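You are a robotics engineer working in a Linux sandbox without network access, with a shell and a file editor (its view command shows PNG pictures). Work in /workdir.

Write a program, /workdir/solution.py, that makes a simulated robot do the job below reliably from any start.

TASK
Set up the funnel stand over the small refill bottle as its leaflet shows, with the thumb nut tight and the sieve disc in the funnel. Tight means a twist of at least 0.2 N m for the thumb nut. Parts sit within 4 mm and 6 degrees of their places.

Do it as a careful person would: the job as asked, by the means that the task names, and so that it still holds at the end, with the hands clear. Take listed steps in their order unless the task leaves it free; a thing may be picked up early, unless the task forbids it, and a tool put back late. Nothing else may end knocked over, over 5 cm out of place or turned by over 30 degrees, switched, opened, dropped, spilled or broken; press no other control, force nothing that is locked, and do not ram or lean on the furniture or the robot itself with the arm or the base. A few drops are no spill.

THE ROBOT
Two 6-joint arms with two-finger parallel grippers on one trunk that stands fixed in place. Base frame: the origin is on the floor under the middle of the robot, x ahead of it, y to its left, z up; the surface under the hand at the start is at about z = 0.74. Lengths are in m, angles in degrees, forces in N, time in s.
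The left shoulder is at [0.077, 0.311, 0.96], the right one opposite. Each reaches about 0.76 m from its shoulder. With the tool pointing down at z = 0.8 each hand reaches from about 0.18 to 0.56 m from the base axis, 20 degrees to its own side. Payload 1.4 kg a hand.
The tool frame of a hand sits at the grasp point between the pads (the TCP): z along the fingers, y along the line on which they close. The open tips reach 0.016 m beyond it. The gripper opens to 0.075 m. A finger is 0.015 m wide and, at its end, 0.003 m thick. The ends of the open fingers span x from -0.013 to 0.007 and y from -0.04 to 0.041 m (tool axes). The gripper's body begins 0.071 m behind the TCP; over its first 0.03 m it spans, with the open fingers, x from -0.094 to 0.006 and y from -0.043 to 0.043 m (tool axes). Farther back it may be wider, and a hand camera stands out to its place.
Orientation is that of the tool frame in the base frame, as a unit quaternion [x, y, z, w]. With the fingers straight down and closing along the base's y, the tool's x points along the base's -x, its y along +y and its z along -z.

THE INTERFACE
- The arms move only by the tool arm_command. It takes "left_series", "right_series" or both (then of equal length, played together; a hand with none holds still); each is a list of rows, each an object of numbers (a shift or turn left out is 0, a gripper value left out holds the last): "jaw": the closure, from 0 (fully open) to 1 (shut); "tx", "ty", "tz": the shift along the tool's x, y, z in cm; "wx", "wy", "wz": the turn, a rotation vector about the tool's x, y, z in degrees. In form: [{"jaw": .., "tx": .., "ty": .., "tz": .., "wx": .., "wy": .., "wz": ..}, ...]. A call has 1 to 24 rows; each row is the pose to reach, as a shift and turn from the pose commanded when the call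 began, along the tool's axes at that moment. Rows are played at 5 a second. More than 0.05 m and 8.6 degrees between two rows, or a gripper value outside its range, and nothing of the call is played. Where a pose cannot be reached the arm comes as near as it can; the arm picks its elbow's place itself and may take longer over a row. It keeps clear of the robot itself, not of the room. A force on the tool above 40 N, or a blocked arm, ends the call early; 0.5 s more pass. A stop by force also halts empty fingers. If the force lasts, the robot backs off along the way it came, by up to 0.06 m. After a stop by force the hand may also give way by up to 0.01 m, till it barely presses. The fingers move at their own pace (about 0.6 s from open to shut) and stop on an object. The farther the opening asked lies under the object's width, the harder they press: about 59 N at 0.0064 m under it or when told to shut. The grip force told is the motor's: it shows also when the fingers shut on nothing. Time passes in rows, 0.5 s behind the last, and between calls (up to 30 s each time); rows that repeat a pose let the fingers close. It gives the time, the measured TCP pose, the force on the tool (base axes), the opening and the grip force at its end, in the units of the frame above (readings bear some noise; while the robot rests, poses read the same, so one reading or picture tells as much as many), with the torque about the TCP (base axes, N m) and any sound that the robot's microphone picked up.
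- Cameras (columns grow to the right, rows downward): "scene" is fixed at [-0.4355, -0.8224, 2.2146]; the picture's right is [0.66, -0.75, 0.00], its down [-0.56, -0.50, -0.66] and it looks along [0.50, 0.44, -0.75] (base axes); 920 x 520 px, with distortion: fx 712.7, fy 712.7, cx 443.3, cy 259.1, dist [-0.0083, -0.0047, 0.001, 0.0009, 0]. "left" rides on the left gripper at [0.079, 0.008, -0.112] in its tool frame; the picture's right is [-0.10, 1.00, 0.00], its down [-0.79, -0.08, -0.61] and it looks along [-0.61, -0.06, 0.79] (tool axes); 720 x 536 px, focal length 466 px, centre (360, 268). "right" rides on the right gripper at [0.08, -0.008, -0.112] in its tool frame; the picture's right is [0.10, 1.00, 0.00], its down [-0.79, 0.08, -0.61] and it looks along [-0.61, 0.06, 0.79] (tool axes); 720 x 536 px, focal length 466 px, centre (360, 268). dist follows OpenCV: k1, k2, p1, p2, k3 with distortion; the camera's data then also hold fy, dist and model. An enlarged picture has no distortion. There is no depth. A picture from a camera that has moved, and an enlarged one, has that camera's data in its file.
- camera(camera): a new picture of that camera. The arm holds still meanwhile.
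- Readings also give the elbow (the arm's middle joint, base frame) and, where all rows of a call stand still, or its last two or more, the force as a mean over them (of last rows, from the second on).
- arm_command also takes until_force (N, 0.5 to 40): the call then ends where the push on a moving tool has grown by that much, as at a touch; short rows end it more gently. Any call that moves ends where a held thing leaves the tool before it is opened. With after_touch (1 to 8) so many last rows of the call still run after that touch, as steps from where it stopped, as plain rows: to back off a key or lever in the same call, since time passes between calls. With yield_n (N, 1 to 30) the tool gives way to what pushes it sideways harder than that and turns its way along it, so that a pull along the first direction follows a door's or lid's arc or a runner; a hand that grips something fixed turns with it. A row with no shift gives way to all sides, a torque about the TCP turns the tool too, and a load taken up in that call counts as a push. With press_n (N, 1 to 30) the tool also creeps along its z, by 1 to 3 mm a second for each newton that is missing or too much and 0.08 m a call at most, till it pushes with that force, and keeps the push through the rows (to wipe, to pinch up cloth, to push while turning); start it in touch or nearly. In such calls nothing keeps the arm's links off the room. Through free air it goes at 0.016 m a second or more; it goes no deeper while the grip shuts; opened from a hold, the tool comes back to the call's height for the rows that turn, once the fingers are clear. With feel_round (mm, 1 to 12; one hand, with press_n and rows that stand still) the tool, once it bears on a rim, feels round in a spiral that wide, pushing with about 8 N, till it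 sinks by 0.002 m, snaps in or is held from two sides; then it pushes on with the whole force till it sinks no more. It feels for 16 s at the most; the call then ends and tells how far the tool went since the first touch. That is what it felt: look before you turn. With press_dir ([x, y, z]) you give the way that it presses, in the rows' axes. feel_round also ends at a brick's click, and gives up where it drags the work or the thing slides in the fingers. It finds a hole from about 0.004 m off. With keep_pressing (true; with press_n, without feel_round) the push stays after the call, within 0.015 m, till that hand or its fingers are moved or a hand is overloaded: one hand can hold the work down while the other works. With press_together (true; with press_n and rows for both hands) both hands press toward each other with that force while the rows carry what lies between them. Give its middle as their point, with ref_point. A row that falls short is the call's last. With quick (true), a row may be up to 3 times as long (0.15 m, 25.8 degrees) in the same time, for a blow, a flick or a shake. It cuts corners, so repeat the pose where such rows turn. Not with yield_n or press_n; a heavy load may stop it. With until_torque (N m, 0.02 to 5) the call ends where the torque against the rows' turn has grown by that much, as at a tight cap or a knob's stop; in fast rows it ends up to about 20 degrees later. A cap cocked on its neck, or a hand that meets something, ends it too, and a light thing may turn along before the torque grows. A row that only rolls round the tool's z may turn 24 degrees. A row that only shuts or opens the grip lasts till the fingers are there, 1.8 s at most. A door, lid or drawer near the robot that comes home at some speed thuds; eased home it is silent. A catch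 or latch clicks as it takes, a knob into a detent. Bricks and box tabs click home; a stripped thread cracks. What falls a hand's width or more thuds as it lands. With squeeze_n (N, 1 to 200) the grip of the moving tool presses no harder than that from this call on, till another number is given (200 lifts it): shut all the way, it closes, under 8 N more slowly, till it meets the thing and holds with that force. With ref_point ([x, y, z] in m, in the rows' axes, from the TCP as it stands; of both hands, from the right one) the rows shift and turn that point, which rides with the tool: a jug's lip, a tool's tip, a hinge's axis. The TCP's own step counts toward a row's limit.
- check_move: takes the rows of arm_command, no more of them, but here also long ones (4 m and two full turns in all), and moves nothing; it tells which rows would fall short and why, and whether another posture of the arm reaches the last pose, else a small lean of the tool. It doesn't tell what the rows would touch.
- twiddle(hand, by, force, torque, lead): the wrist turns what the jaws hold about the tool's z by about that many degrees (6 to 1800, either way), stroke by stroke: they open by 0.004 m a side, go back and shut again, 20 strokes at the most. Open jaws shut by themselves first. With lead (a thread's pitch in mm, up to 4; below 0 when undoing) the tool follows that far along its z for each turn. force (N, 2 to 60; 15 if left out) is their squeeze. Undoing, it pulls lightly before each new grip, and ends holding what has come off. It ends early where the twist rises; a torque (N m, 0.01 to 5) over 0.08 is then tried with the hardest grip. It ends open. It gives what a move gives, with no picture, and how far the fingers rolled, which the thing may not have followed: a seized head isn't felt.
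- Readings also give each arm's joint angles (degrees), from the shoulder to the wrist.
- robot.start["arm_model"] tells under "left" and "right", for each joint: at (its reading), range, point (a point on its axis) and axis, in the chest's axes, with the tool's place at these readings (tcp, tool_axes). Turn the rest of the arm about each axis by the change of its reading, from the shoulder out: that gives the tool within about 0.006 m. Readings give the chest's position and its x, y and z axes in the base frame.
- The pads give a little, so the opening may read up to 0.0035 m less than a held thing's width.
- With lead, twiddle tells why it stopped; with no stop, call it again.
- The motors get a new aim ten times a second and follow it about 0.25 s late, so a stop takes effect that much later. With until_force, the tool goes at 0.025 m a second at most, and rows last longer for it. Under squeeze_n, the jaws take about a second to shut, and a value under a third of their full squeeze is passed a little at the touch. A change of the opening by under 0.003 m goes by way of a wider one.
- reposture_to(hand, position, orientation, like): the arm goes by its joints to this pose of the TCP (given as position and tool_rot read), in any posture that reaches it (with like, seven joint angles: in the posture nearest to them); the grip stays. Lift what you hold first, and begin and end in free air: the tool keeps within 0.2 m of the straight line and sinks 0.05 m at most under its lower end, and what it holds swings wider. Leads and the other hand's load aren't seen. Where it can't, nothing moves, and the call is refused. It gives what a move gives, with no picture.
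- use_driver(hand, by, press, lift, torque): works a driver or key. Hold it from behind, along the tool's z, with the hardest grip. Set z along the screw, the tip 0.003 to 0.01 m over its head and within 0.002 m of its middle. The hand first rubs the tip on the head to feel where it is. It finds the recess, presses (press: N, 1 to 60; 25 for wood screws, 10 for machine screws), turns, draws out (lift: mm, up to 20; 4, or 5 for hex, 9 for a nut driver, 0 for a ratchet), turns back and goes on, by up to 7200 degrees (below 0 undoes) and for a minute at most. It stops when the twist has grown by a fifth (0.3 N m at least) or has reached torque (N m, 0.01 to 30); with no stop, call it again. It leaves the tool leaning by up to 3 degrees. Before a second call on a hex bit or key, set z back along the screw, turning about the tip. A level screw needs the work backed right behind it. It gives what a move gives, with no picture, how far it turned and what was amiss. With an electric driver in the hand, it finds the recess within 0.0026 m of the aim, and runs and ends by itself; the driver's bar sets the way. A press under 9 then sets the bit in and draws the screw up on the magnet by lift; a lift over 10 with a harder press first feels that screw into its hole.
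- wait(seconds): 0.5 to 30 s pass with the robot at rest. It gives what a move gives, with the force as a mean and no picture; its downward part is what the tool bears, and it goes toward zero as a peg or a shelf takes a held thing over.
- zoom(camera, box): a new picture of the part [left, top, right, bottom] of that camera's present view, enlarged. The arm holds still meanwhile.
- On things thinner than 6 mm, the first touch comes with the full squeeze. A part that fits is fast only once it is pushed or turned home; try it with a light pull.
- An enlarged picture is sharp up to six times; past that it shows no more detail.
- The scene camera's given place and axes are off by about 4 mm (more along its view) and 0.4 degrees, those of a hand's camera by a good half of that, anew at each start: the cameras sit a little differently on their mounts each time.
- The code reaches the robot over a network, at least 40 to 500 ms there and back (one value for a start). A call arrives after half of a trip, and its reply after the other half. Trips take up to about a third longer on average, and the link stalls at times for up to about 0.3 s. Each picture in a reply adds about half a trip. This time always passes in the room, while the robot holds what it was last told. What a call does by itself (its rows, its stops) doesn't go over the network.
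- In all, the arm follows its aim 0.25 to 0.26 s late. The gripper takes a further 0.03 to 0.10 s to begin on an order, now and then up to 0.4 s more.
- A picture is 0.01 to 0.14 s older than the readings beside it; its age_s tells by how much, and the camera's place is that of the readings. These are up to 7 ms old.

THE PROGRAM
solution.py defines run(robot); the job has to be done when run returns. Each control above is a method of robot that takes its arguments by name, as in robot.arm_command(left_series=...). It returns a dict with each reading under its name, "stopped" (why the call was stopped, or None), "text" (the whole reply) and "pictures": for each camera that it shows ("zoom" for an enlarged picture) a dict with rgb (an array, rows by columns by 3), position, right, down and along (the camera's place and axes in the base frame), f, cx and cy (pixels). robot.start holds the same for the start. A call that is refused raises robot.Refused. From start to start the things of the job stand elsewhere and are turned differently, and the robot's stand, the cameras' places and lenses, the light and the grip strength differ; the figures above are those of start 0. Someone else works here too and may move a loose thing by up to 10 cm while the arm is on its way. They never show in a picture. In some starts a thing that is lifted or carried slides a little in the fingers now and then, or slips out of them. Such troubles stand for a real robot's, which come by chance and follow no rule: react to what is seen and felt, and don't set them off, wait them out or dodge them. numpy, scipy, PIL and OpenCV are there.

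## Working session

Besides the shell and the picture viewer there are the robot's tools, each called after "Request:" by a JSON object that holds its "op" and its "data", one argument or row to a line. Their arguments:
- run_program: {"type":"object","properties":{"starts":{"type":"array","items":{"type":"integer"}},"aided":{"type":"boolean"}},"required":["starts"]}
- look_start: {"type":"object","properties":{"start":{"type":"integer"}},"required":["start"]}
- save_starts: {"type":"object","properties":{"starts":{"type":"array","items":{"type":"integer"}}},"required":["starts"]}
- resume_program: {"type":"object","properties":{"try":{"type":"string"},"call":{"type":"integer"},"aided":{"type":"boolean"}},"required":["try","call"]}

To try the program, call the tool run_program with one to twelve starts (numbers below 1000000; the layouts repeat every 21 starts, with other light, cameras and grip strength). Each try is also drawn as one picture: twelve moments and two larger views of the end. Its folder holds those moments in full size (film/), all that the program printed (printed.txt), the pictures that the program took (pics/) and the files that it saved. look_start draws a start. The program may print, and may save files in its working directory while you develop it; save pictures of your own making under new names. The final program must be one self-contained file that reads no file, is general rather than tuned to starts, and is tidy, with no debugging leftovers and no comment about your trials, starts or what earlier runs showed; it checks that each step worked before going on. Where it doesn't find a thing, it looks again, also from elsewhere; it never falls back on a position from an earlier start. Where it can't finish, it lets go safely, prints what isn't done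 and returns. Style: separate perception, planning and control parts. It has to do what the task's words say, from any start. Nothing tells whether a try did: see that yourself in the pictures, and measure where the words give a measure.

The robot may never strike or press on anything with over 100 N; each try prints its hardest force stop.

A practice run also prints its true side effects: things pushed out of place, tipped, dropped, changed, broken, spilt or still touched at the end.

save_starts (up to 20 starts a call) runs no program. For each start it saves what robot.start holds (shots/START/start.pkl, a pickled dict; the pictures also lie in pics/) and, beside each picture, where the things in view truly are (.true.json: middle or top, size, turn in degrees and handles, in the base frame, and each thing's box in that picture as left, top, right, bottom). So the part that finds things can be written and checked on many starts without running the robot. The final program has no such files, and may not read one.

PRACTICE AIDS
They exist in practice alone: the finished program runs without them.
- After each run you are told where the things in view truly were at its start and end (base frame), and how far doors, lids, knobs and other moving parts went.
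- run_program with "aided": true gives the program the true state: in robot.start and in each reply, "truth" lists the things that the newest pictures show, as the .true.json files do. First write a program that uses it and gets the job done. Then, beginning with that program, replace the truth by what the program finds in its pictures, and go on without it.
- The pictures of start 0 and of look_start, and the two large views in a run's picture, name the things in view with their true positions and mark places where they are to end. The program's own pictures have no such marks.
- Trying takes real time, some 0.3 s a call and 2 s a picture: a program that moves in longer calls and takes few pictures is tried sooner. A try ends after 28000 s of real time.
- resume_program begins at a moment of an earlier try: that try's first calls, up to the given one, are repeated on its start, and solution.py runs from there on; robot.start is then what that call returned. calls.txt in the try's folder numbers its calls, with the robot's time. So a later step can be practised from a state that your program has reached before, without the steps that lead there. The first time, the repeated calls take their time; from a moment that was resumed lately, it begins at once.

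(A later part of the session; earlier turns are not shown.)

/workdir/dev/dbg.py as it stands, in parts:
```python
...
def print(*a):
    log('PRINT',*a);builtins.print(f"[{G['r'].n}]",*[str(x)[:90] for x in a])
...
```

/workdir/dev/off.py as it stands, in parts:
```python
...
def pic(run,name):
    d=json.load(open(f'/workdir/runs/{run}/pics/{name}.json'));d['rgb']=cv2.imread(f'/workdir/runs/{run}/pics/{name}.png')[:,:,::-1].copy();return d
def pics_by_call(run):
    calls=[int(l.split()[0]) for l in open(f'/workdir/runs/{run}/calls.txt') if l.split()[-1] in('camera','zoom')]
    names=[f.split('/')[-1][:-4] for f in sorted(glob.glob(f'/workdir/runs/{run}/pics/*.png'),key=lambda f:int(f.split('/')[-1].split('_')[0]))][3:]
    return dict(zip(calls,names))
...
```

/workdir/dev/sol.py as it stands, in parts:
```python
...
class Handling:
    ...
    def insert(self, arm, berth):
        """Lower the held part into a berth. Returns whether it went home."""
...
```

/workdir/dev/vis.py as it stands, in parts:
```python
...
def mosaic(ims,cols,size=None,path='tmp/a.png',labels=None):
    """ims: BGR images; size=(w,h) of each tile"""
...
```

Request:
{"op": "run_program", "data": {
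  "starts": [233,234,235,237,238,239,240,242,243,244,245,246]
}}

```text
start 233: the program ran to its end; ended at 955 s after 491 calls; force stops 0; side effects: none; picture: runs/048_start233/film.png
truly, at the start (base frame, m): drip cup middle [0.393, -0.144, 0.749], turned -53.0 degrees; small refill bottle middle [0.349, -0.263, 0.802], turned 73.0 degrees; square post middle [0.53, 0.082, 0.849], turned -70.0 degrees; ring arm middle [0.324, 0.032, 0.746], turned 125.0 degrees; small orange funnel middle [0.535, 0.296, 0.779], turned -61.0 degrees; sieve disc middle [0.542, -0.33, 0.755], turned -127.0 degrees; thumb nut middle [0.372, 0.227, 0.747], turned 24.0 degrees; funnel holder middle [0.513, 0.129, 0.78], turned -70.0 degrees; funnel stand base middle [0.52, -0.1, 0.774], turned -90.0 degrees
truly, at the end (base frame, m): drip cup middle [0.52, -0.135, 0.767], turned -112.0 degrees; small refill bottle middle [0.52, -0.135, 0.823], turned 148.0 degrees; square post middle [0.52, -0.041, 0.853], turned -90.0 degrees; ring arm middle [0.52, -0.099, 0.926], turned -90.0 degrees; small orange funnel middle [0.519, -0.135, 0.909], turned -150.0 degrees; sieve disc middle [0.518, -0.135, 0.949], turned -67.0 degrees; thumb nut middle [0.52, -0.041, 0.94], turned -53.0 degrees
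The funnel stand is set up.

start 234: the program ran to its end; ended at 1459 s after 604 calls; force stops 0; side effects: none; picture: runs/048_start234/film.png
truly, at the start (base frame, m): drip cup middle [0.403, -0.156, 0.749], turned 159.0 degrees; small refill bottle middle [0.427, -0.366, 0.802], turned 73.0 degrees; square post middle [0.628, 0.014, 0.849], turned -93.0 degrees; ring arm middle [0.496, 0.077, 0.746], turned 79.0 degrees; small orange funnel middle [0.518, 0.21, 0.779], turned -115.0 degrees; sieve disc middle [0.508, -0.342, 0.755], turned 70.0 degrees; thumb nut middle [0.591, -0.379, 0.747], turned -56.0 degrees
truly, at the end (base frame, m): drip cup middle [0.571, -0.235, 0.767], turned 85.0 degrees; small refill bottle middle [0.571, -0.236, 0.823], turned 148.0 degrees; square post middle [0.57, -0.141, 0.853], turned -90.0 degrees; ring arm middle [0.569, -0.199, 0.926], turned -91.0 degrees; small orange funnel middle [0.569, -0.236, 0.909], turned 134.0 degrees; sieve disc middle [0.568, -0.236, 0.949], turned 10.0 degrees; thumb nut middle [0.57, -0.141, 0.94], turned -39.0 degrees
Setback: the ring arm is no longer in the fingers.
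Setback: the funnel is not where it was.
The funnel stand is set up.

start 235: the program ran to its end; ended at 1078 s after 508 calls; force stops 0; side effects: none; picture: runs/048_start235/film.png
truly, at the start (base frame, m): drip cup middle [0.311, -0.179, 0.749], turned 148.0 degrees; small refill bottle middle [0.205, -0.448, 0.802], turned 176.0 degrees; square post middle [0.655, 0.021, 0.849], turned -155.0 degrees; ring arm middle [0.403, 0.004, 0.746], turned -144.0 degrees; small orange funnel middle [0.465, 0.054, 0.779], turned -84.0 degrees; sieve disc middle [0.424, -0.298, 0.755], turned -3.0 degrees; thumb nut middle [0.616, -0.18, 0.747], turned 38.0 degrees; funnel stand base middle [0.509, -0.156, 0.774], turned -135.0 degrees; funnel stand leaflet middle [0.722, -0.323, 0.873], turned -134.0 degrees
truly, at the end (base frame, m): drip cup middle [0.485, -0.181, 0.767], turned 87.0 degrees; small refill bottle middle [0.486, -0.181, 0.823], turned -154.0 degrees; square post middle [0.551, -0.114, 0.853], turned -135.0 degrees; ring arm middle [0.51, -0.155, 0.926], turned -135.0 degrees; small orange funnel middle [0.483, -0.181, 0.909], turned -49.0 degrees; sieve disc middle [0.483, -0.181, 0.949], turned -62.0 degrees; thumb nut middle [0.55, -0.114, 0.94], turned -31.0 degrees
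The funnel stand is set up.

start 237: the program ran to its end; ended at 1316 s after 635 calls; force stops 0; side effects: none; picture: runs/048_start237/film.png
truly, at the start (base frame, m): drip cup middle [0.477, -0.298, 0.749], turned 65.0 degrees; small refill bottle middle [0.367, -0.161, 0.802], turned 109.0 degrees; square post middle [0.67, 0.131, 0.849], turned -53.0 degrees; ring arm middle [0.487, 0.244, 0.746], turned 105.0 degrees; small orange funnel middle [0.45, 0.288, 0.791], turned 28.0 degrees; sieve disc middle [0.63, -0.248, 0.755], turned -23.0 degrees; thumb nut middle [0.506, 0.101, 0.747], turned 28.0 degrees; funnel stand base middle [0.57, -0.05, 0.774], turned -90.0 degrees; funnel holder middle [0.64, 0.171, 0.78], turned -53.0 degrees
truly, at the end (base frame, m): drip cup middle [0.569, -0.084, 0.767], turned 157.0 degrees; small refill bottle middle [0.569, -0.083, 0.823], turned -176.0 degrees; square post middle [0.57, 0.01, 0.853], turned 0.0 degrees; ring arm middle [0.571, -0.049, 0.926], turned -90.0 degrees; small orange funnel middle [0.57, -0.085, 0.909], turned -106.0 degrees; sieve disc middle [0.569, -0.084, 0.949], turned 6.0 degrees; thumb nut middle [0.57, 0.009, 0.94], turned -68.0 degrees
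Setback: the left arm did not get through (it fell short).
Setback: the sieve disc cannot be put there as it is held.
The funnel stand is set up.

start 238: the program ran to its end; ended at 1302 s after 614 calls; force stops 0; side effects: none; picture: runs/048_start238/film.png
truly, at the start (base frame, m): drip cup middle [0.312, -0.021, 0.749], turned -117.0 degrees; small refill bottle middle [0.349, -0.147, 0.802], turned 163.0 degrees; square post middle [0.553, 0.151, 0.849], turned -69.0 degrees; ring arm middle [0.306, 0.188, 0.746], turned 78.0 degrees; small orange funnel middle [0.575, -0.043, 0.779], turned -15.0 degrees; sieve disc middle [0.49, -0.375, 0.755], turned 71.0 degrees; thumb nut middle [0.346, -0.245, 0.747], turned 113.0 degrees; funnel stand base middle [0.47, -0.05, 0.774], turned -90.0 degrees; funnel holder middle [0.535, 0.197, 0.78], turned -69.0 degrees
truly, at the end (base frame, m): drip cup middle [0.47, -0.085, 0.767], turned -28.0 degrees; small refill bottle middle [0.47, -0.086, 0.823], turned 105.0 degrees; square post middle [0.47, 0.01, 0.853], turned -91.0 degrees; ring arm middle [0.469, -0.049, 0.926], turned -91.0 degrees; small orange funnel middle [0.468, -0.084, 0.91], turned 84.0 degrees; sieve disc middle [0.469, -0.083, 0.949], turned 176.0 degrees; thumb nut middle [0.47, 0.009, 0.94], turned 163.0 degrees; funnel holder middle [0.534, 0.197, 0.78], turned -69.0 degrees
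Setback: the funnel is not where it was.
The funnel stand is set up.

start 239: the program ran to its end; ended at 1314 s after 545 calls; force stops 0; side effects: none; picture: runs/048_start239/film.png
truly, at the start (base frame, m): drip cup middle [0.274, -0.074, 0.749], turned 165.0 degrees; small refill bottle middle [0.412, -0.298, 0.802], turned 21.0 degrees; square post middle [0.541, 0.176, 0.849], turned -73.0 degrees; ring arm middle [0.307, 0.23, 0.746], turned 175.0 degrees; small orange funnel middle [0.504, 0.105, 0.779], turned -172.0 degrees; sieve disc middle [0.366, -0.064, 0.755], turned 9.0 degrees; thumb nut middle [0.3, 0.116, 0.747], turned -37.0 degrees; funnel holder middle [0.526, 0.224, 0.78], turned -73.0 degrees; funnel stand base middle [0.47, -0.05, 0.774], turned -90.0 degrees; funnel stand leaflet middle [0.683, -0.122, 0.873], turned -93.0 degrees
truly, at the end (base frame, m): drip cup middle [0.47, -0.084, 0.767], turned 93.0 degrees; small refill bottle middle [0.47, -0.083, 0.823], turned 96.0 degrees; square post middle [0.47, 0.009, 0.853], turned -90.0 degrees; ring arm middle [0.47, -0.049, 0.926], turned -90.0 degrees; small orange funnel middle [0.471, -0.085, 0.909], turned 157.0 degrees; sieve disc middle [0.472, -0.085, 0.949], turned 39.0 degrees; thumb nut middle [0.47, 0.009, 0.94], turned -158.0 degrees; funnel holder middle [0.525, 0.224, 0.78], turned -73.0 degrees
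The funnel stand is set up.

start 240: the program ran to its end; ended at 1128 s after 594 calls; force stops 0; side effects: none; picture: runs/048_start240/film.png
truly, at the start (base frame, m): drip cup middle [0.35, -0.338, 0.749], turned -128.0 degrees; small refill bottle middle [0.509, -0.589, 0.802], turned 44.0 degrees; square post middle [0.484, 0.104, 0.849], turned -110.0 degrees; ring arm middle [0.269, 0.025, 0.746], turned 43.0 degrees; small orange funnel middle [0.525, 0.038, 0.779], turned 87.0 degrees; sieve disc middle [0.508, -0.437, 0.755], turned 2.0 degrees; thumb nut middle [0.332, -0.086, 0.747], turned -23.0 degrees; funnel holder middle [0.501, 0.151, 0.78], turned -110.0 degrees; funnel stand base middle [0.47, -0.15, 0.774], turned -90.0 degrees
truly, at the end (base frame, m): drip cup middle [0.47, -0.184, 0.767], turned -58.0 degrees; small refill bottle middle [0.471, -0.184, 0.823], turned 149.0 degrees; square post middle [0.47, -0.091, 0.853], turned -90.0 degrees; ring arm middle [0.471, -0.149, 0.926], turned -90.0 degrees; small orange funnel middle [0.471, -0.185, 0.909], turned 42.0 degrees; sieve disc middle [0.471, -0.186, 0.949], turned 62.0 degrees; thumb nut middle [0.47, -0.091, 0.94], turned -5.0 degrees; funnel stand base middle [0.47, -0.15, 0.774], turned -90.0 degrees; funnel holder middle [0.491, 0.139, 0.78], turned -111.0 degrees
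Setback: the post took the holder along.
Setback: the post took the holder along.
Setback: the post took the holder along.
The funnel stand is set up.

start 242: the program ran to its end; ended at 1074 s after 498 calls; force stops 0; side effects: none; picture: runs/048_start242/film.png
truly, at the start (base frame, m): drip cup middle [0.35, -0.09, 0.749], turned 167.0 degrees; small refill bottle middle [0.569, -0.264, 0.802], turned -44.0 degrees; square post middle [0.564, 0.1, 0.849], turned -99.0 degrees; ring arm middle [0.259, 0.145, 0.746], turned -141.0 degrees; small orange funnel middle [0.4, 0.241, 0.779], turned -72.0 degrees; sieve disc middle [0.397, -0.512, 0.755], turned 51.0 degrees; thumb nut middle [0.326, -0.26, 0.747], turned 41.0 degrees; funnel holder middle [0.572, 0.149, 0.78], turned -99.0 degrees; funnel stand base middle [0.47, -0.1, 0.774], turned -90.0 degrees
truly, at the end (base frame, m): drip cup middle [0.47, -0.135, 0.767], turned 106.0 degrees; small refill bottle middle [0.469, -0.135, 0.823], turned 18.0 degrees; square post middle [0.47, -0.041, 0.853], turned -90.0 degrees; ring arm middle [0.47, -0.099, 0.926], turned -91.0 degrees; small orange funnel middle [0.47, -0.135, 0.909], turned -156.0 degrees; sieve disc middle [0.471, -0.135, 0.949], turned 170.0 degrees; thumb nut middle [0.47, -0.041, 0.94], turned 98.0 degrees
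The funnel stand is set up.

start 243: the program ran to its end; ended at 964 s after 459 calls; force stops 0; side effects: none; picture: runs/048_start243/film.png
truly, at the start (base frame, m): drip cup middle [0.331, -0.043, 0.749], turned -94.0 degrees; small refill bottle middle [0.382, -0.134, 0.802], turned 110.0 degrees; square post middle [0.49, 0.173, 0.849], turned -109.0 degrees; ring arm middle [0.302, 0.132, 0.746], turned 78.0 degrees; small orange funnel middle [0.568, 0.218, 0.779], turned -42.0 degrees; sieve disc middle [0.522, -0.286, 0.755], turned -36.0 degrees; thumb nut middle [0.693, 0.159, 0.747], turned -124.0 degrees; funnel holder middle [0.506, 0.22, 0.78], turned -109.0 degrees; funnel stand base middle [0.52, -0.1, 0.774], turned -90.0 degrees
truly, at the end (base frame, m): drip cup middle [0.521, -0.135, 0.767], turned -81.0 degrees; small refill bottle middle [0.521, -0.135, 0.823], turned 50.0 degrees; square post middle [0.52, -0.041, 0.853], turned -90.0 degrees; ring arm middle [0.519, -0.099, 0.926], turned -91.0 degrees; small orange funnel middle [0.519, -0.135, 0.909], turned -58.0 degrees; sieve disc middle [0.518, -0.135, 0.949], turned 38.0 degrees; thumb nut middle [0.52, -0.041, 0.94], turned 151.0 degrees; funnel holder middle [0.505, 0.22, 0.78], turned -109.0 degrees
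The funnel stand is set up.

start 244: the program ran to its end; ended at 1193 s after 602 calls; force stops 0; side effects: none; picture: runs/048_start244/film.png
truly, at the start (base frame, m): drip cup middle [0.397, -0.29, 0.749], turned -87.0 degrees; small refill bottle middle [0.312, -0.379, 0.802], turned 45.0 degrees; square post middle [0.697, 0.018, 0.849], turned -118.0 degrees; ring arm middle [0.515, 0.166, 0.746], turned 29.0 degrees; small orange funnel middle [0.479, 0.009, 0.779], turned -66.0 degrees; sieve disc middle [0.293, -0.17, 0.755], turned 111.0 degrees; thumb nut middle [0.393, -0.138, 0.747], turned -147.0 degrees; funnel stand base middle [0.509, -0.156, 0.774], turned -135.0 degrees; funnel stand leaflet middle [0.699, -0.346, 0.873], turned -135.0 degrees
truly, at the end (base frame, m): drip cup middle [0.485, -0.18, 0.767], turned -22.0 degrees; small refill bottle middle [0.486, -0.179, 0.823], turned 130.0 degrees; square post middle [0.551, -0.114, 0.853], turned -135.0 degrees; ring arm middle [0.51, -0.155, 0.926], turned -135.0 degrees; small orange funnel middle [0.484, -0.18, 0.909], turned -94.0 degrees; sieve disc middle [0.484, -0.179, 0.949], turned 37.0 degrees; thumb nut middle [0.551, -0.114, 0.94], turned -123.0 degrees
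Setback: the ring arm cannot be put there as it is held.
The funnel stand is set up.

start 245: the program ran to its end; ended at 1086 s after 531 calls; force stops 0; side effects: none; picture: runs/048_start245/film.png
truly, at the start (base frame, m): drip cup middle [0.317, 0.003, 0.749], turned -133.0 degrees; small refill bottle middle [0.39, -0.248, 0.802], turned 32.0 degrees; square post middle [0.528, 0.247, 0.849], turned -85.0 degrees; ring arm middle [0.26, 0.222, 0.746], turned 165.0 degrees; small orange funnel middle [0.39, 0.222, 0.779], turned 116.0 degrees; sieve disc middle [0.545, -0.298, 0.755], turned 150.0 degrees; thumb nut middle [0.633, 0.169, 0.747], turned -139.0 degrees; funnel holder middle [0.524, 0.297, 0.78], turned -85.0 degrees; funnel stand base middle [0.47, 0.0, 0.774], turned -90.0 degrees
truly, at the end (base frame, m): drip cup middle [0.47, -0.035, 0.767], turned 149.0 degrees; small refill bottle middle [0.47, -0.035, 0.823], turned 120.0 degrees; square post middle [0.47, 0.059, 0.853], turned -90.0 degrees; ring arm middle [0.471, 0.001, 0.926], turned -90.0 degrees; small orange funnel middle [0.47, -0.035, 0.909], turned 24.0 degrees; sieve disc middle [0.469, -0.034, 0.949], turned -135.0 degrees; thumb nut middle [0.47, 0.059, 0.94], turned 154.0 degrees; funnel holder middle [0.523, 0.297, 0.78], turned -86.0 degrees
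Setback: the drip cup is not where it was.
The funnel stand is set up.

start 246: the program ran to its end; ended at 1078 s after 581 calls; force stops 0; side effects: none; picture: runs/048_start246/film.png
truly, at the start (base frame, m): drip cup middle [0.374, 0.019, 0.749], turned -87.0 degrees; small refill bottle middle [0.49, -0.277, 0.802], turned 39.0 degrees; square post middle [0.56, 0.16, 0.849], turned -90.0 degrees; ring arm middle [0.421, 0.236, 0.746], turned 87.0 degrees; small orange funnel middle [0.484, 0.263, 0.779], turned 8.0 degrees; sieve disc middle [0.39, -0.199, 0.755], turned -17.0 degrees; thumb nut middle [0.506, 0.088, 0.747], turned 147.0 degrees; funnel holder middle [0.56, 0.21, 0.78], turned -90.0 degrees; funnel stand base middle [0.52, -0.05, 0.774], turned -90.0 degrees
truly, at the end (base frame, m): drip cup middle [0.521, -0.085, 0.767], turned -147.0 degrees; small refill bottle middle [0.521, -0.085, 0.823], turned 116.0 degrees; square post middle [0.52, 0.009, 0.853], turned -90.0 degrees; ring arm middle [0.519, -0.049, 0.926], turned -91.0 degrees; small orange funnel middle [0.518, -0.085, 0.909], turned -23.0 degrees; sieve disc middle [0.518, -0.086, 0.949], turned -78.0 degrees; thumb nut middle [0.52, 0.009, 0.94], turned 125.0 degrees
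The funnel stand is set up.
```

```bash
cd /workdir && cp solution.py tmp/solution_048.py; cat tmp/s1.py; ls runs/048_start240 runs/048_start240/film; awk '{print}' runs/048_start240/calls.txt | sed -n 1,5p
```

```text
import sys;sys.path.insert(0,'/workdir/dev')
from off import *
run=sys.argv[1];m=pics_by_call(run);ims=[]
for c in [c for c in m if int(sys.argv[2])<=c<=int(sys.argv[3])][:20]:
    im=np.ascontiguousarray(pic(run,m[c])['rgb'][:,:,::-1]);cv2.putText(im,f'{c} {m[c]}',(5,40),0,1.2,(0,0,255),3);ims.append(im)
mosaic(ims,5,(380,280),'/workdir/tmp/a.png')
runs/048_start240:
calls.txt
film
film.png
pics
printed.txt
solution.py

runs/048_start240/film:
00_0s.png
01_34s.png
02_79s.png
03_108s.png
04_199s.png
05_280s.png
06_390s.png
07_545s.png
08_748s.png
09_879s.png
10_1032s.png
11_1128s.png
1 5.7 s arm_command
2 8.2 s arm_command
3 11.2 s arm_command
4 11.3 s camera
5 14.6 s arm_command
```

View /workdir/runs/048_start240/film.png

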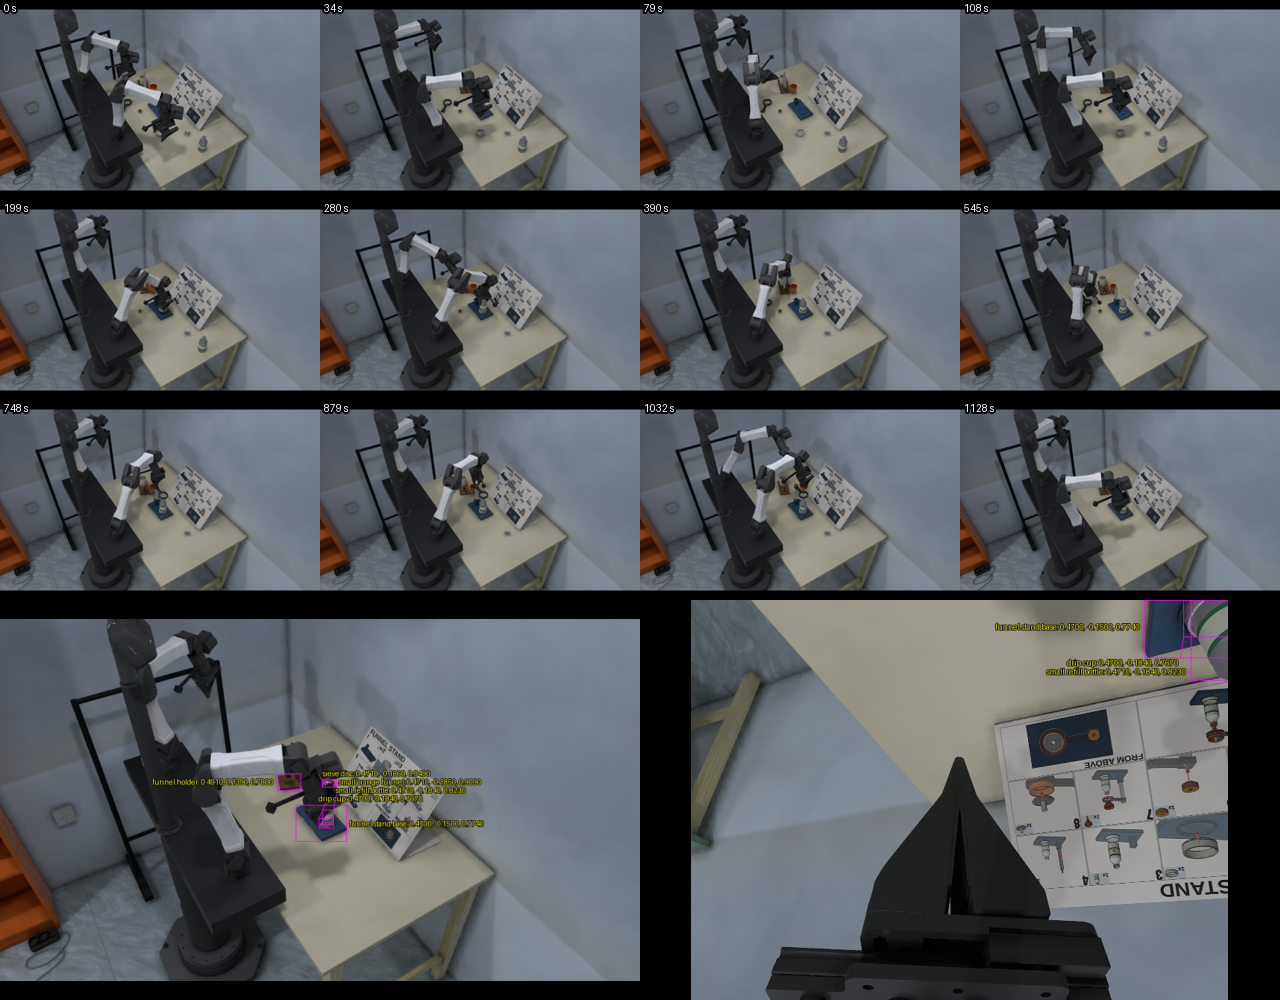

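```bash
cd /workdir && awk '$2>290 && $2<560 && ($4=="camera"||$4=="zoom")' runs/048_start240/calls.txt | tr '\n' ';' | sed 's/ s camera//g; s/ s zoom/z/g'; python3 tmp/s1.py 048_start240 $(awk '$2>300{print $1; exit}' runs/048_start240/calls.txt) 400
```

```text
118 299.0;119 299.2z;120 299.3z;124 312.5;126 314.0;134 321.4;145 345.0;147 346.6;156 355.2;167 387.3;169 389.0;174 394.3;187 429.2;189 430.9;199 439.6;204 452.1z;205 452.2z;206 452.4;239 528.9;240 529.0z;241 529.2z;246 544.8;248 546.4;253 551.3;
```

View /workdir/tmp/a.png

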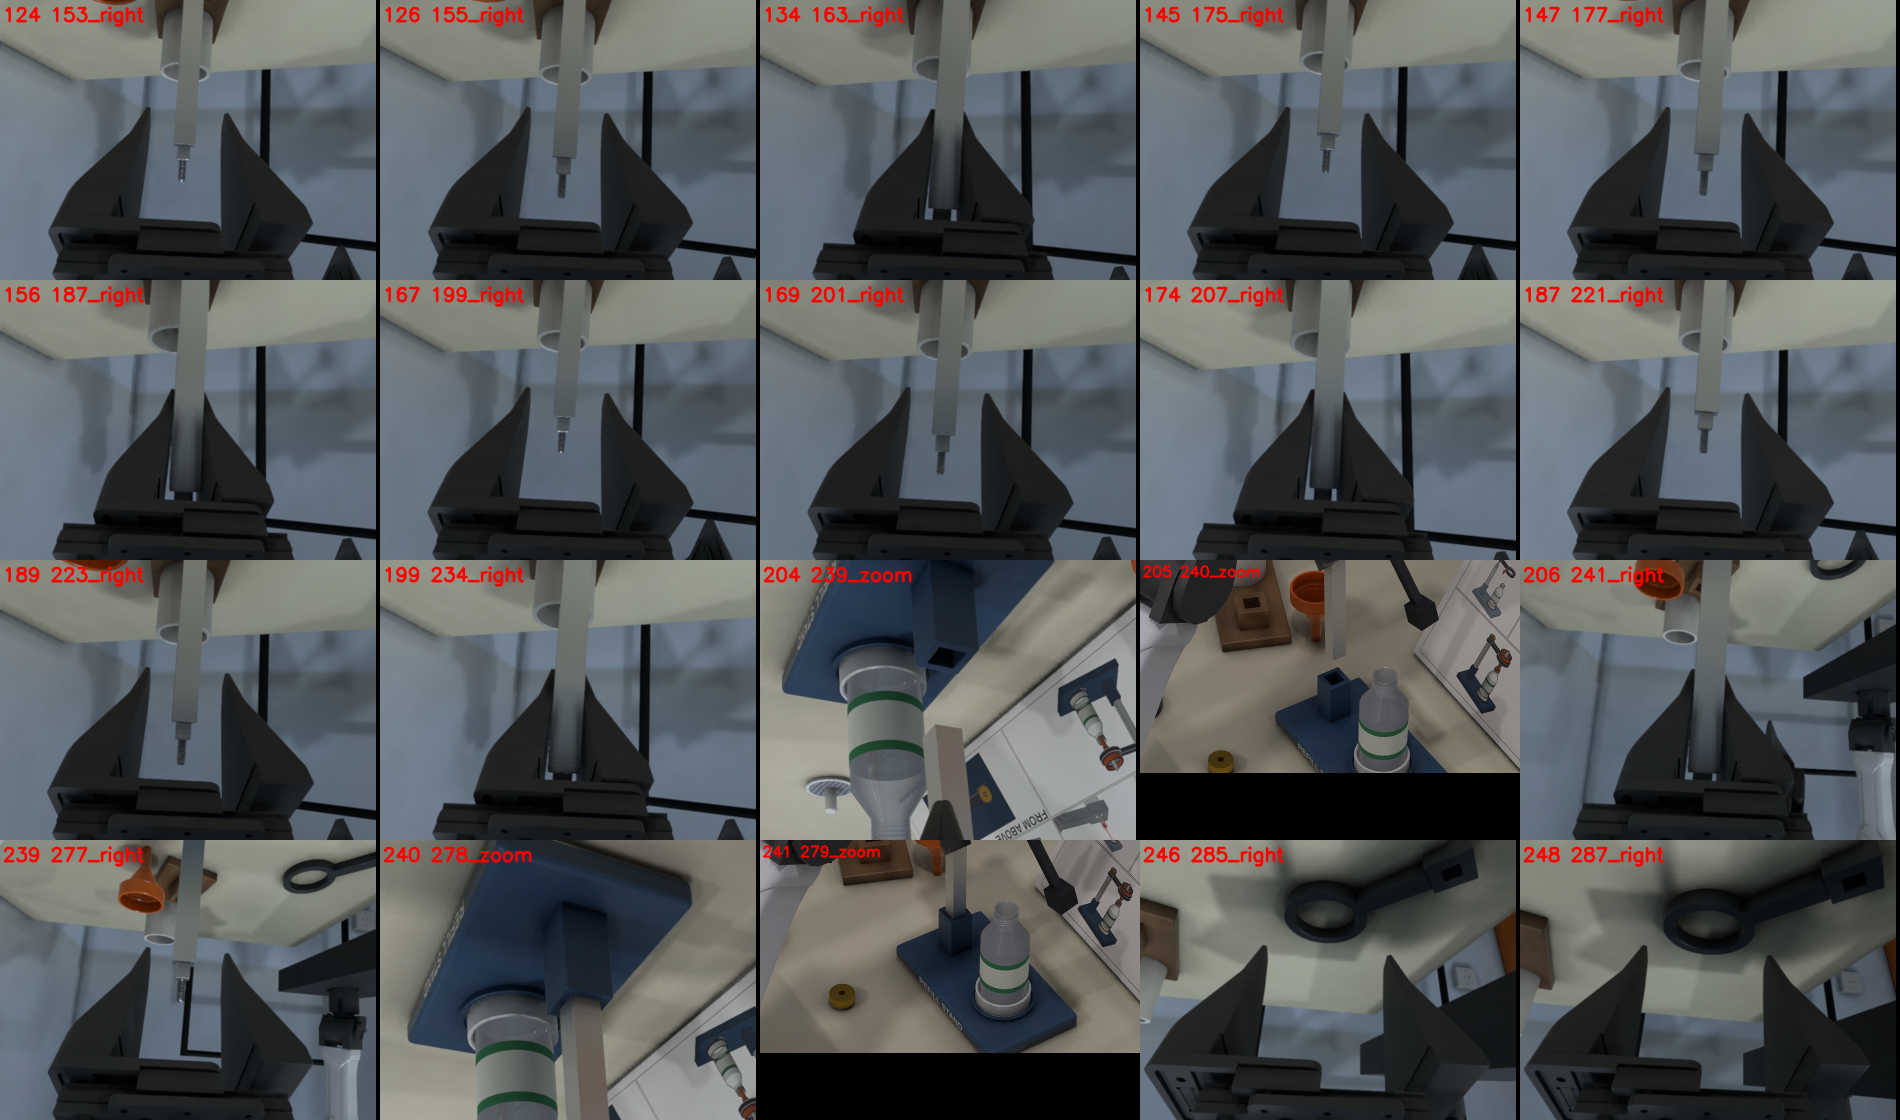

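```bash
cd /workdir && cat > tmp/h1.py <<'EOF'
import sys;sys.path.insert(0,'/workdir/dev')
from off import *
run='048_start240';m=pics_by_call(run);ims=[]
for c in (126,134,147,156,169,174,189,199):
    d=pic(run,m[c]);print(c,d['position'],np.round(d['along'],2).tolist())
    im=np.ascontiguousarray(d['rgb'][:220,170:560,::-1]);im=cv2.convertScaleAbs(im,alpha=1.5);cv2.putText(im,f'{c}',(5,200),0,1.,(0,0,255),2);ims.append(im)
mosaic(ims,2,(780,440),'/workdir/tmp/a.png')
EOF
python3 tmp/h1.py; sed -n 124,200p runs/048_start240/calls.txt | awk '{printf "%s:%s%s ", $1,$2,($4=="camera"?"C":"")}'; grep -n "^HOLDER\|HOLDER_SEATS =" -A8 dev/src/20_parts.py
```

```text
126 [0.4353, -0.0501, 0.9296] [0.28, 0.95, -0.13]
134 [0.4442, -0.025, 0.9355] [0.27, 0.95, -0.17]
147 [0.4343, -0.0538, 0.9308] [0.26, 0.96, -0.13]
156 [0.4375, -0.0273, 0.939] [0.26, 0.95, -0.15]
169 [0.4295, -0.0467, 0.9309] [0.29, 0.95, -0.13]
174 [0.4365, -0.0224, 0.9435] [0.28, 0.94, -0.19]
189 [0.4279, -0.0545, 0.9263] [0.28, 0.95, -0.13]
199 [0.4362, -0.0281, 0.9367] [0.27, 0.95, -0.14]
124:312.5C 125:313.9 126:314.0C 127:315.2 128:316.4 129:317.1 130:317.9 131:318.7 132:320.1 133:321.3 134:321.4C 135:324.2 136:326.8 137:329.4 138:331.9 139:334.5 140:339.1 141:339.9 142:342.1 143:343.5 144:345.0 145:345.0C 146:346.6 147:346.6C 148:348.0 149:349.2 150:350.0 151:350.8 152:351.6 153:352.4 154:353.9 155:355.1 156:355.2C 157:358.1 158:360.7 159:365.5 160:370.1 161:374.8 162:379.4 163:380.1 164:381.5 165:382.9 166:387.2 167:387.3C 168:388.9 169:389.0C 170:390.5 171:391.5 172:393.1 173:394.2 174:394.3C 175:397.2 176:399.8 177:402.4 178:405.0 179:409.5 180:414.1 181:418.7 182:423.3 183:424.1 184:426.3 185:427.7 186:429.1 187:429.2C 188:430.9 189:430.9C 190:432.1 191:433.1 192:433.8 193:434.6 194:435.4 195:436.2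 196:437.0 197:438.4 198:439.6 199:439.6C 200:445.0 91:HOLDER = Part(
92-    "holder",
93-    Shape(block(85, 40, 0, 14, rounding=2, foot=-0.3),
94-          squared([(17, 17, 13, 0, 0), (17, 17, 14, 0, 0.5), (17, 17, 40, 0.5, 1), (9.3, 9.3, 40, 0, 0.5),
95-                   (9.3, 9.3, 14, 0, 0), (0, 0, 14, 0, 0)], 50, 0.5),
96-          turned([(30, 13, 0, 0), (30, 14, 0, 1), (30, 80, 0.5, 1), (25, 80, 0.5, 1), (25, 15, 0, 0),
97-                  (0, 15, 0, 0)], -40)),
98-    [brick(85, 40, 0, 14), brick(17, 17, 14, 40, 50), drum(32, 14, 84, -40)],     # the shut fingers must miss the tube
99-    ((0.09, 0.32), (-0.36, -0.06), (-2.5, -0.3)),
--
191:HOLDER_SEATS = {POST: Seat(HOLDER, 50, 14, 26, 26), FUNNEL: Seat(HOLDER, -40, 17.5, 62.5, 12)}
192-THINGS = (BASE, LEAFLET, HOLDER, POST, BOTTLE, FUNNEL, RING_ARM, NUT, CUP, SIEVE)
193-
194-
195-@dataclass(eq=False)
196-class Berth:
197-    """A pose in which a part may be left: on a seat, or else on the table."""
198-    frame: np.ndarray
199-    seat: Seat = Seat(None, 0, 0, 0, 0)
```

View /workdir/tmp/a.png

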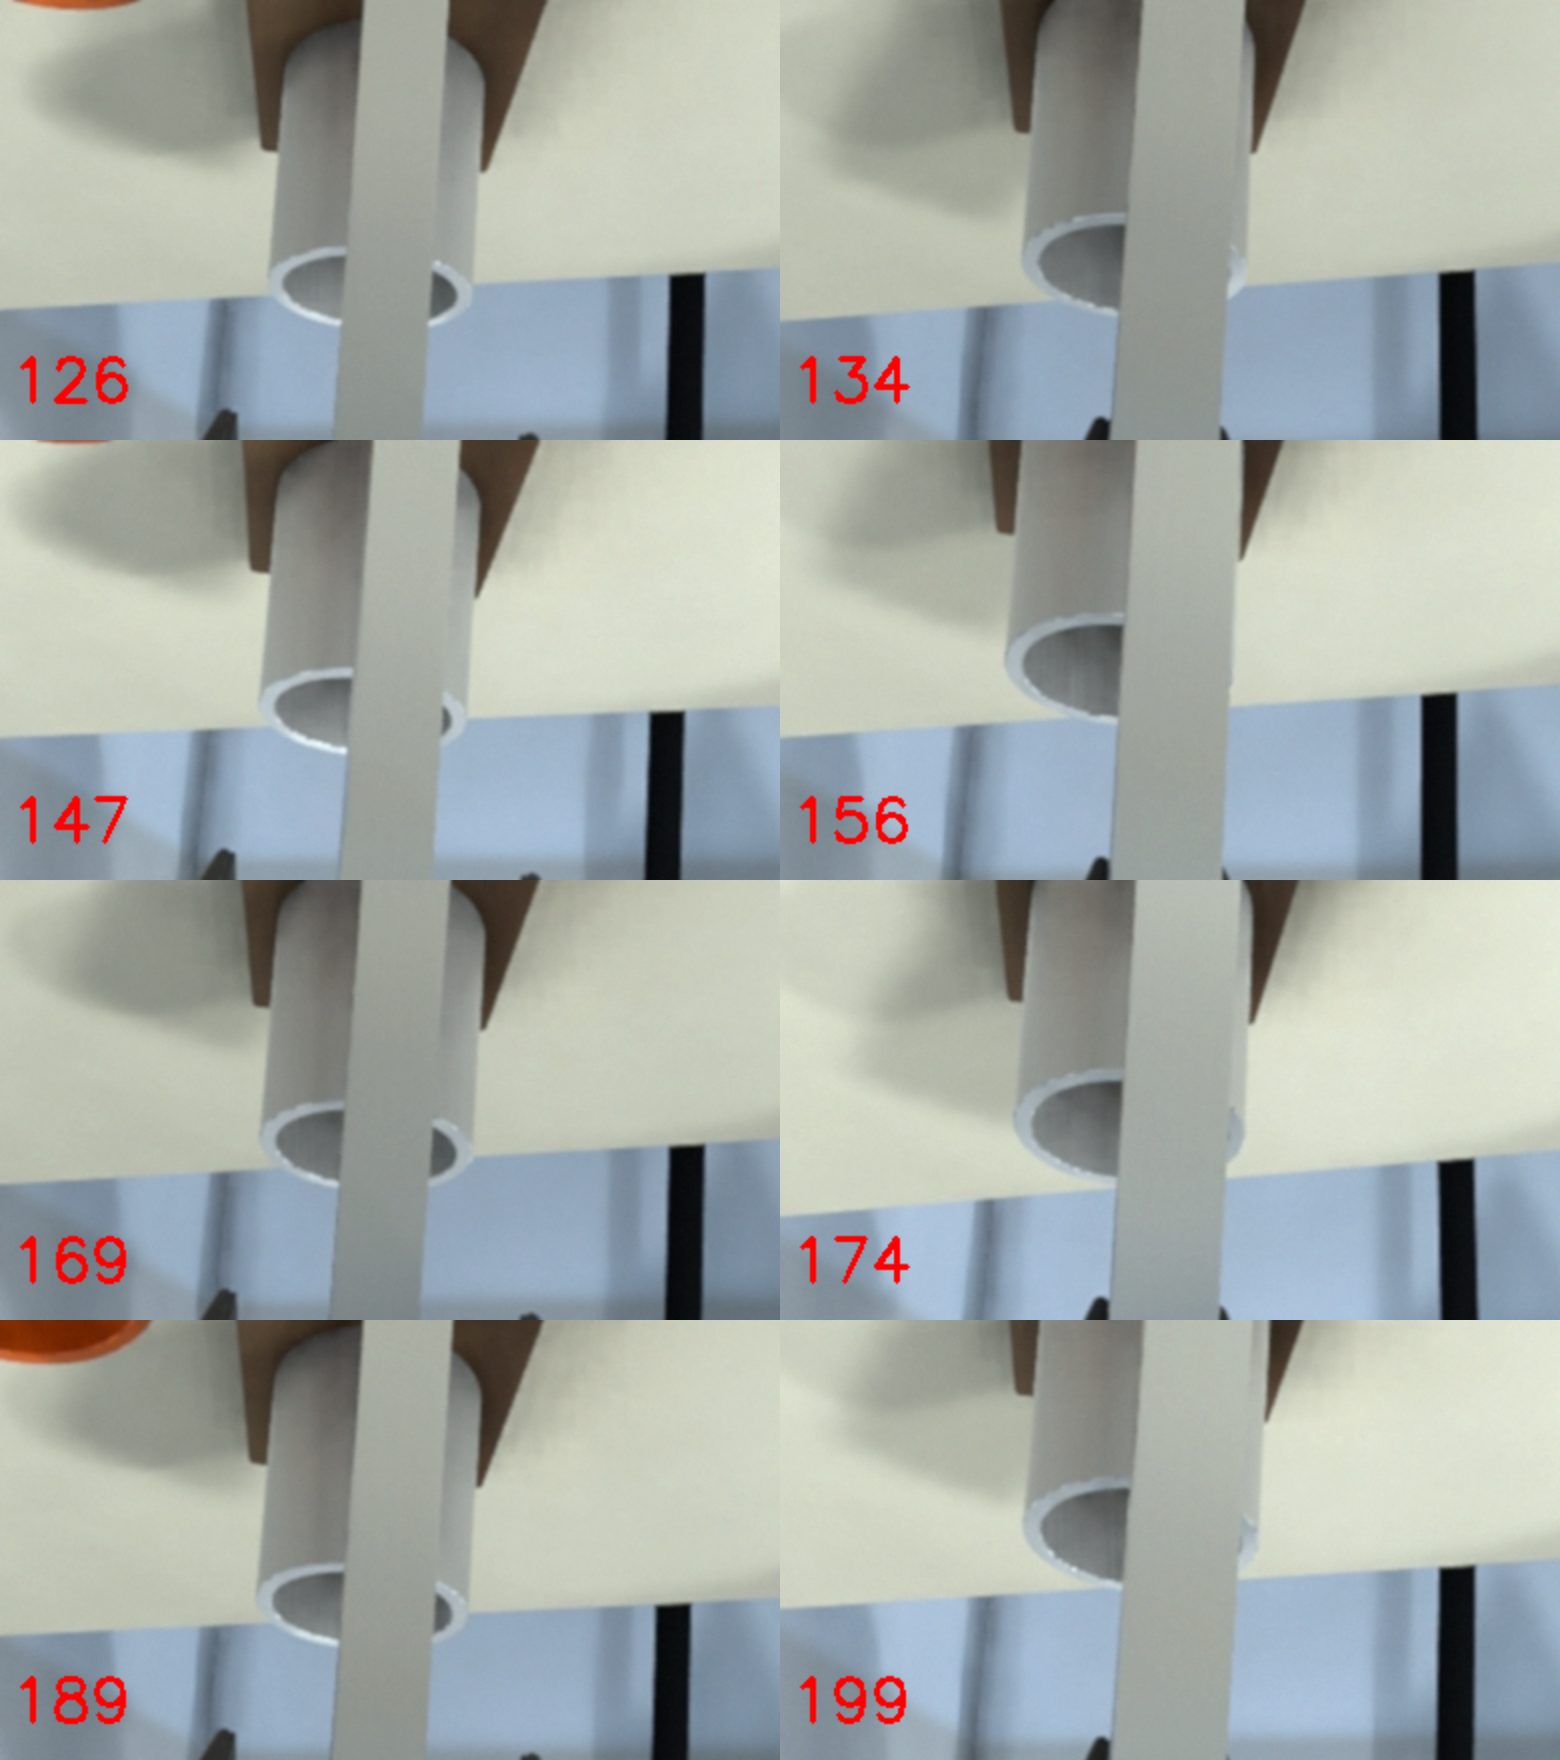

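```bash
cd /workdir && grep -l "took the holder" runs/*/printed.txt; grep -n "class Fit" -B2 -A22 dev/src/30_vision.py; grep -n "^def fit" -A50 dev/src/30_vision.py; grep -n "class View" -A40 dev/src/30_vision.py | head -60; grep -n "def hover" -A6 dev/src/20_parts.py
```

```text
runs/048_start240/printed.txt
109-
110-@dataclass
111:class Fit:
112-    frame: np.ndarray
113-    information: np.ndarray
114-    score: float = 0.0      # share of the outline in sight that lies on edges
115-    share: float = 0.0      # share of the outline that is in sight
116-    length: float = 0.0     # how many points of it are in sight
117-
118-    @property
119-    def evidence(self):
120-        """How much the fit speaks for its pose; below 0, it speaks against it."""
121-        return self.length * (self.score - 0.45)
122-
123-
124-def slide(shape, frame, view, prior, screens, distance):
125-    """Shift a pose so that its outline falls on the best edges within a distance."""
126-    outline = Outline(shape, frame, view, screens, 10)
127-    if len(outline.weights) < 8:
128-        return frame
129-    shift = outline.best_shift(int(distance * view.scale(carry(frame, shape.middle))) + 2)
130-    weighted = outline.slopes.T * outline.weights / outline.weights.sum() * 10
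131-    return nudged(frame, np.linalg.solve(weighted @ outline.slopes + prior, weighted @ outline.normals @ shift))
132-
133-
159:def fit(shape, guess, view, prior, screens=(), search=0.0, spans=(0.008, 0.004)):
160-    """The pose near guess at which a shape's edges lie best on those of a view."""
161-    frame = slide(shape, guess, view, prior, screens, search) if search else guess
162-    for span in spans:
163-        frame = refine(shape, frame, guess, view, prior, screens, span, 100).frame
164-    return refine(shape, frame, guess, view, prior, screens, 0.001, 1)
165-
166-
167-def trust(part, view, found):
168-    """What a fit tells, allowing for flaws of the shape; distance along the line of sight is least sure."""
169-    sight = carry(found.frame, part.shape.middle) - view.eye
170-    across = unit(np.cross(view.frame[:3, 1], sight))
171-    axes = np.c_[across, np.cross(unit(sight), across), unit(sight)]
172-    flaw = 0.25 * MM / part.girth
173-    information = loosened(found.information, belief([0.2, 0.2, flaw * norm(sight) / MM], flaw / DEG, axes))
174-    if not part.order:
175-        axis = np.r_[0, 0, 0, found.frame[:3, 2]]
176-        information = loosened(information, 1e12 * (np.eye(6) - np.outer(axis, axis)) + np.eye(6))
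177-    return information
178-
179-
180-def astray(view, frame):
181-    """How well a view's own place is known, as it matters to a thing at this pose."""
182-    return belief(8 * norm(frame[:3, 3] - view.eye) * (2 if view.camera == "scene" else 1), 0.5)
183-
184-
185-def discord(part, guess, prior, sightings):
186-    """How badly a guess agrees with sightings, which are pairs of pose and information."""
187-    misses = [(gap(part.nearest(frame, guess), guess), information) for frame, information in sightings]
188-    return sum(miss @ loosened(information, prior) @ miss for miss, information in misses) / max(1, len(misses))
189-
190-
191-def fused(part, guess, prior, sightings):
192-    """The pose that agrees best with a guess and sightings, and its information. A guess far off counts less."""
193-    total = prior / (1 + (discord(part, guess, prior, sightings) / 20) ** 2) + sum(weight for _, weight in sightings)
194-    pull = sum((weight @ gap(part.nearest(frame, guess), guess) for frame, weight in sightings), np.zeros(6))
195-    return nudged(guess, np.linalg.solve(total, pull)), total
196-
197-
198-def agreeing(part, guess, prior, sightings):
199-    """The sightings without those that contradict the rest; a fit may have caught on the wrong edges."""
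200-    def cost(chosen):
201-        frame = fused(part, guess, prior, chosen)[0]
202-        misses = [(gap(part.nearest(seen, frame), frame), weight) for seen, weight in [*chosen, (guess, prior)]]
203-        return sum(miss @ weight @ miss for miss, weight in misses) + 25 * (len(sightings) - len(chosen))
204-
205-    choices = (itertools.combinations(sightings, count) for count in range(len(sightings) + 1))
206-    return min(itertools.chain(*choices), key=cost)
12:class View:
13-    """A picture with the best guess of where it was taken, and of what is in the way in it."""
14-
15-    def __init__(self, camera, picture):
16-        self.camera = camera
17-        self.told = self.frame = camera_frame(picture)
18-        self.focal = np.array([picture["f"], picture.get("fy", picture["f"])])
19-        self.centre = np.array([picture["cx"], picture["cy"]]) - 0.5
20-        self.rgb = np.asarray(picture["rgb"], np.uint8)
21-        if picture.get("dist") is not None:
22-            lens = np.r_[np.c_[np.diag(self.focal), self.centre], [Z]]
23-            self.rgb = cv2.undistort(self.rgb, lens, np.array(picture["dist"], float))
24-        self.soft = cv2.GaussianBlur(self.rgb.astype(np.float32) + 12, (0, 0), 0.8)
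25-        self.size = np.array(self.rgb.shape[1::-1])
26-        self.hands, self.screens, self.table_colour = [], [], None
27-
28-    @property
29-    def eye(self):
30-        return self.frame[:3, 3]
31-
32-    def pixels(self, points):
33-        local = (np.asarray(points) - self.eye) @ self.frame[:3, :3]
34-        return local[..., :2] / np.maximum(local[..., 2:], 1e-4) * self.focal + self.centre
35-
36-    def scale(self, point):
37-        """Pixels per metre at a point."""
38-        return self.focal[0] / max(0.03, (point - self.eye) @ self.frame[:3, 2])
39-
40-    def shows(self, points, screens=()):
41-        pixels = self.pixels(points)
42-        shown = ((pixels > 3) & (pixels < self.size - 4)).all(1)
43-        for shape, frame in [*self.screens, *screens]:
44-            back = inv(frame)
45-            shown[shown] = ~shape.hides(carry(back, self.eye), carry(back, points[shown]))
46-        return shown
47-
48-
49-class Outline:
50-    """Where a shape's edges are expected in a view."""
51-
52-    def __init__(self, shape, frame, view, screens, spacing=7):
202:    def hover(self):
203-        """The height from which the part is lowered, and to which it is lifted out."""
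204-        return max(self.seat.entry + self.seat.spare, 30) * MM
205-
206-    @property
207-    def settled(self):
208-        """The pose that the part takes when it is let go."""
```

```bash
cd /workdir && grep -H "MOVED holder" runs/*/log.txt | awk -F'-> ' '{split($2,a,/[],[ ]+/); if (a[4]+0>0.786) print}' | cut -c1-200 | awk -F: '!s[$1]++' | head -20; grep -l "carries_holder" runs/*/solution.py | head -2; grep -h "def carries_holder" -A6 $(grep -l "carries_holder" runs/*/solution.py | head -1)
```

```text
runs/031_start6/log.txt:[249 554s]    MOVED holder [0.552, 0.113, 0.786] -> [0.558, 0.11, 0.798] tilt 13 yaw -19.0 -18.0
runs/038_start130/log.txt:[477 880s]    MOVED holder [0.696, 0.042, 0.78] -> [0.686, 0.046, 0.84] tilt 3 yaw -157.0 -157.0
runs/039_start142/solution.py
runs/039_start143/solution.py
    def carries_holder(self, arm, start, view):
        """Whether a view shows that the holder has come along with a hand since that had the pose start."""
        frame = arm.tool @ inv(start) @ self.loose[HOLDER]
        found = fit(HOLDER.shape, frame, view, belief(4, 2), [(arm.load.part.shape, arm.held)], 0.01)
        return found.score > 0.62 and found.evidence > 15

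    def gauge(self, part, expected, receiver, views, prior=belief(4, 2)):
```

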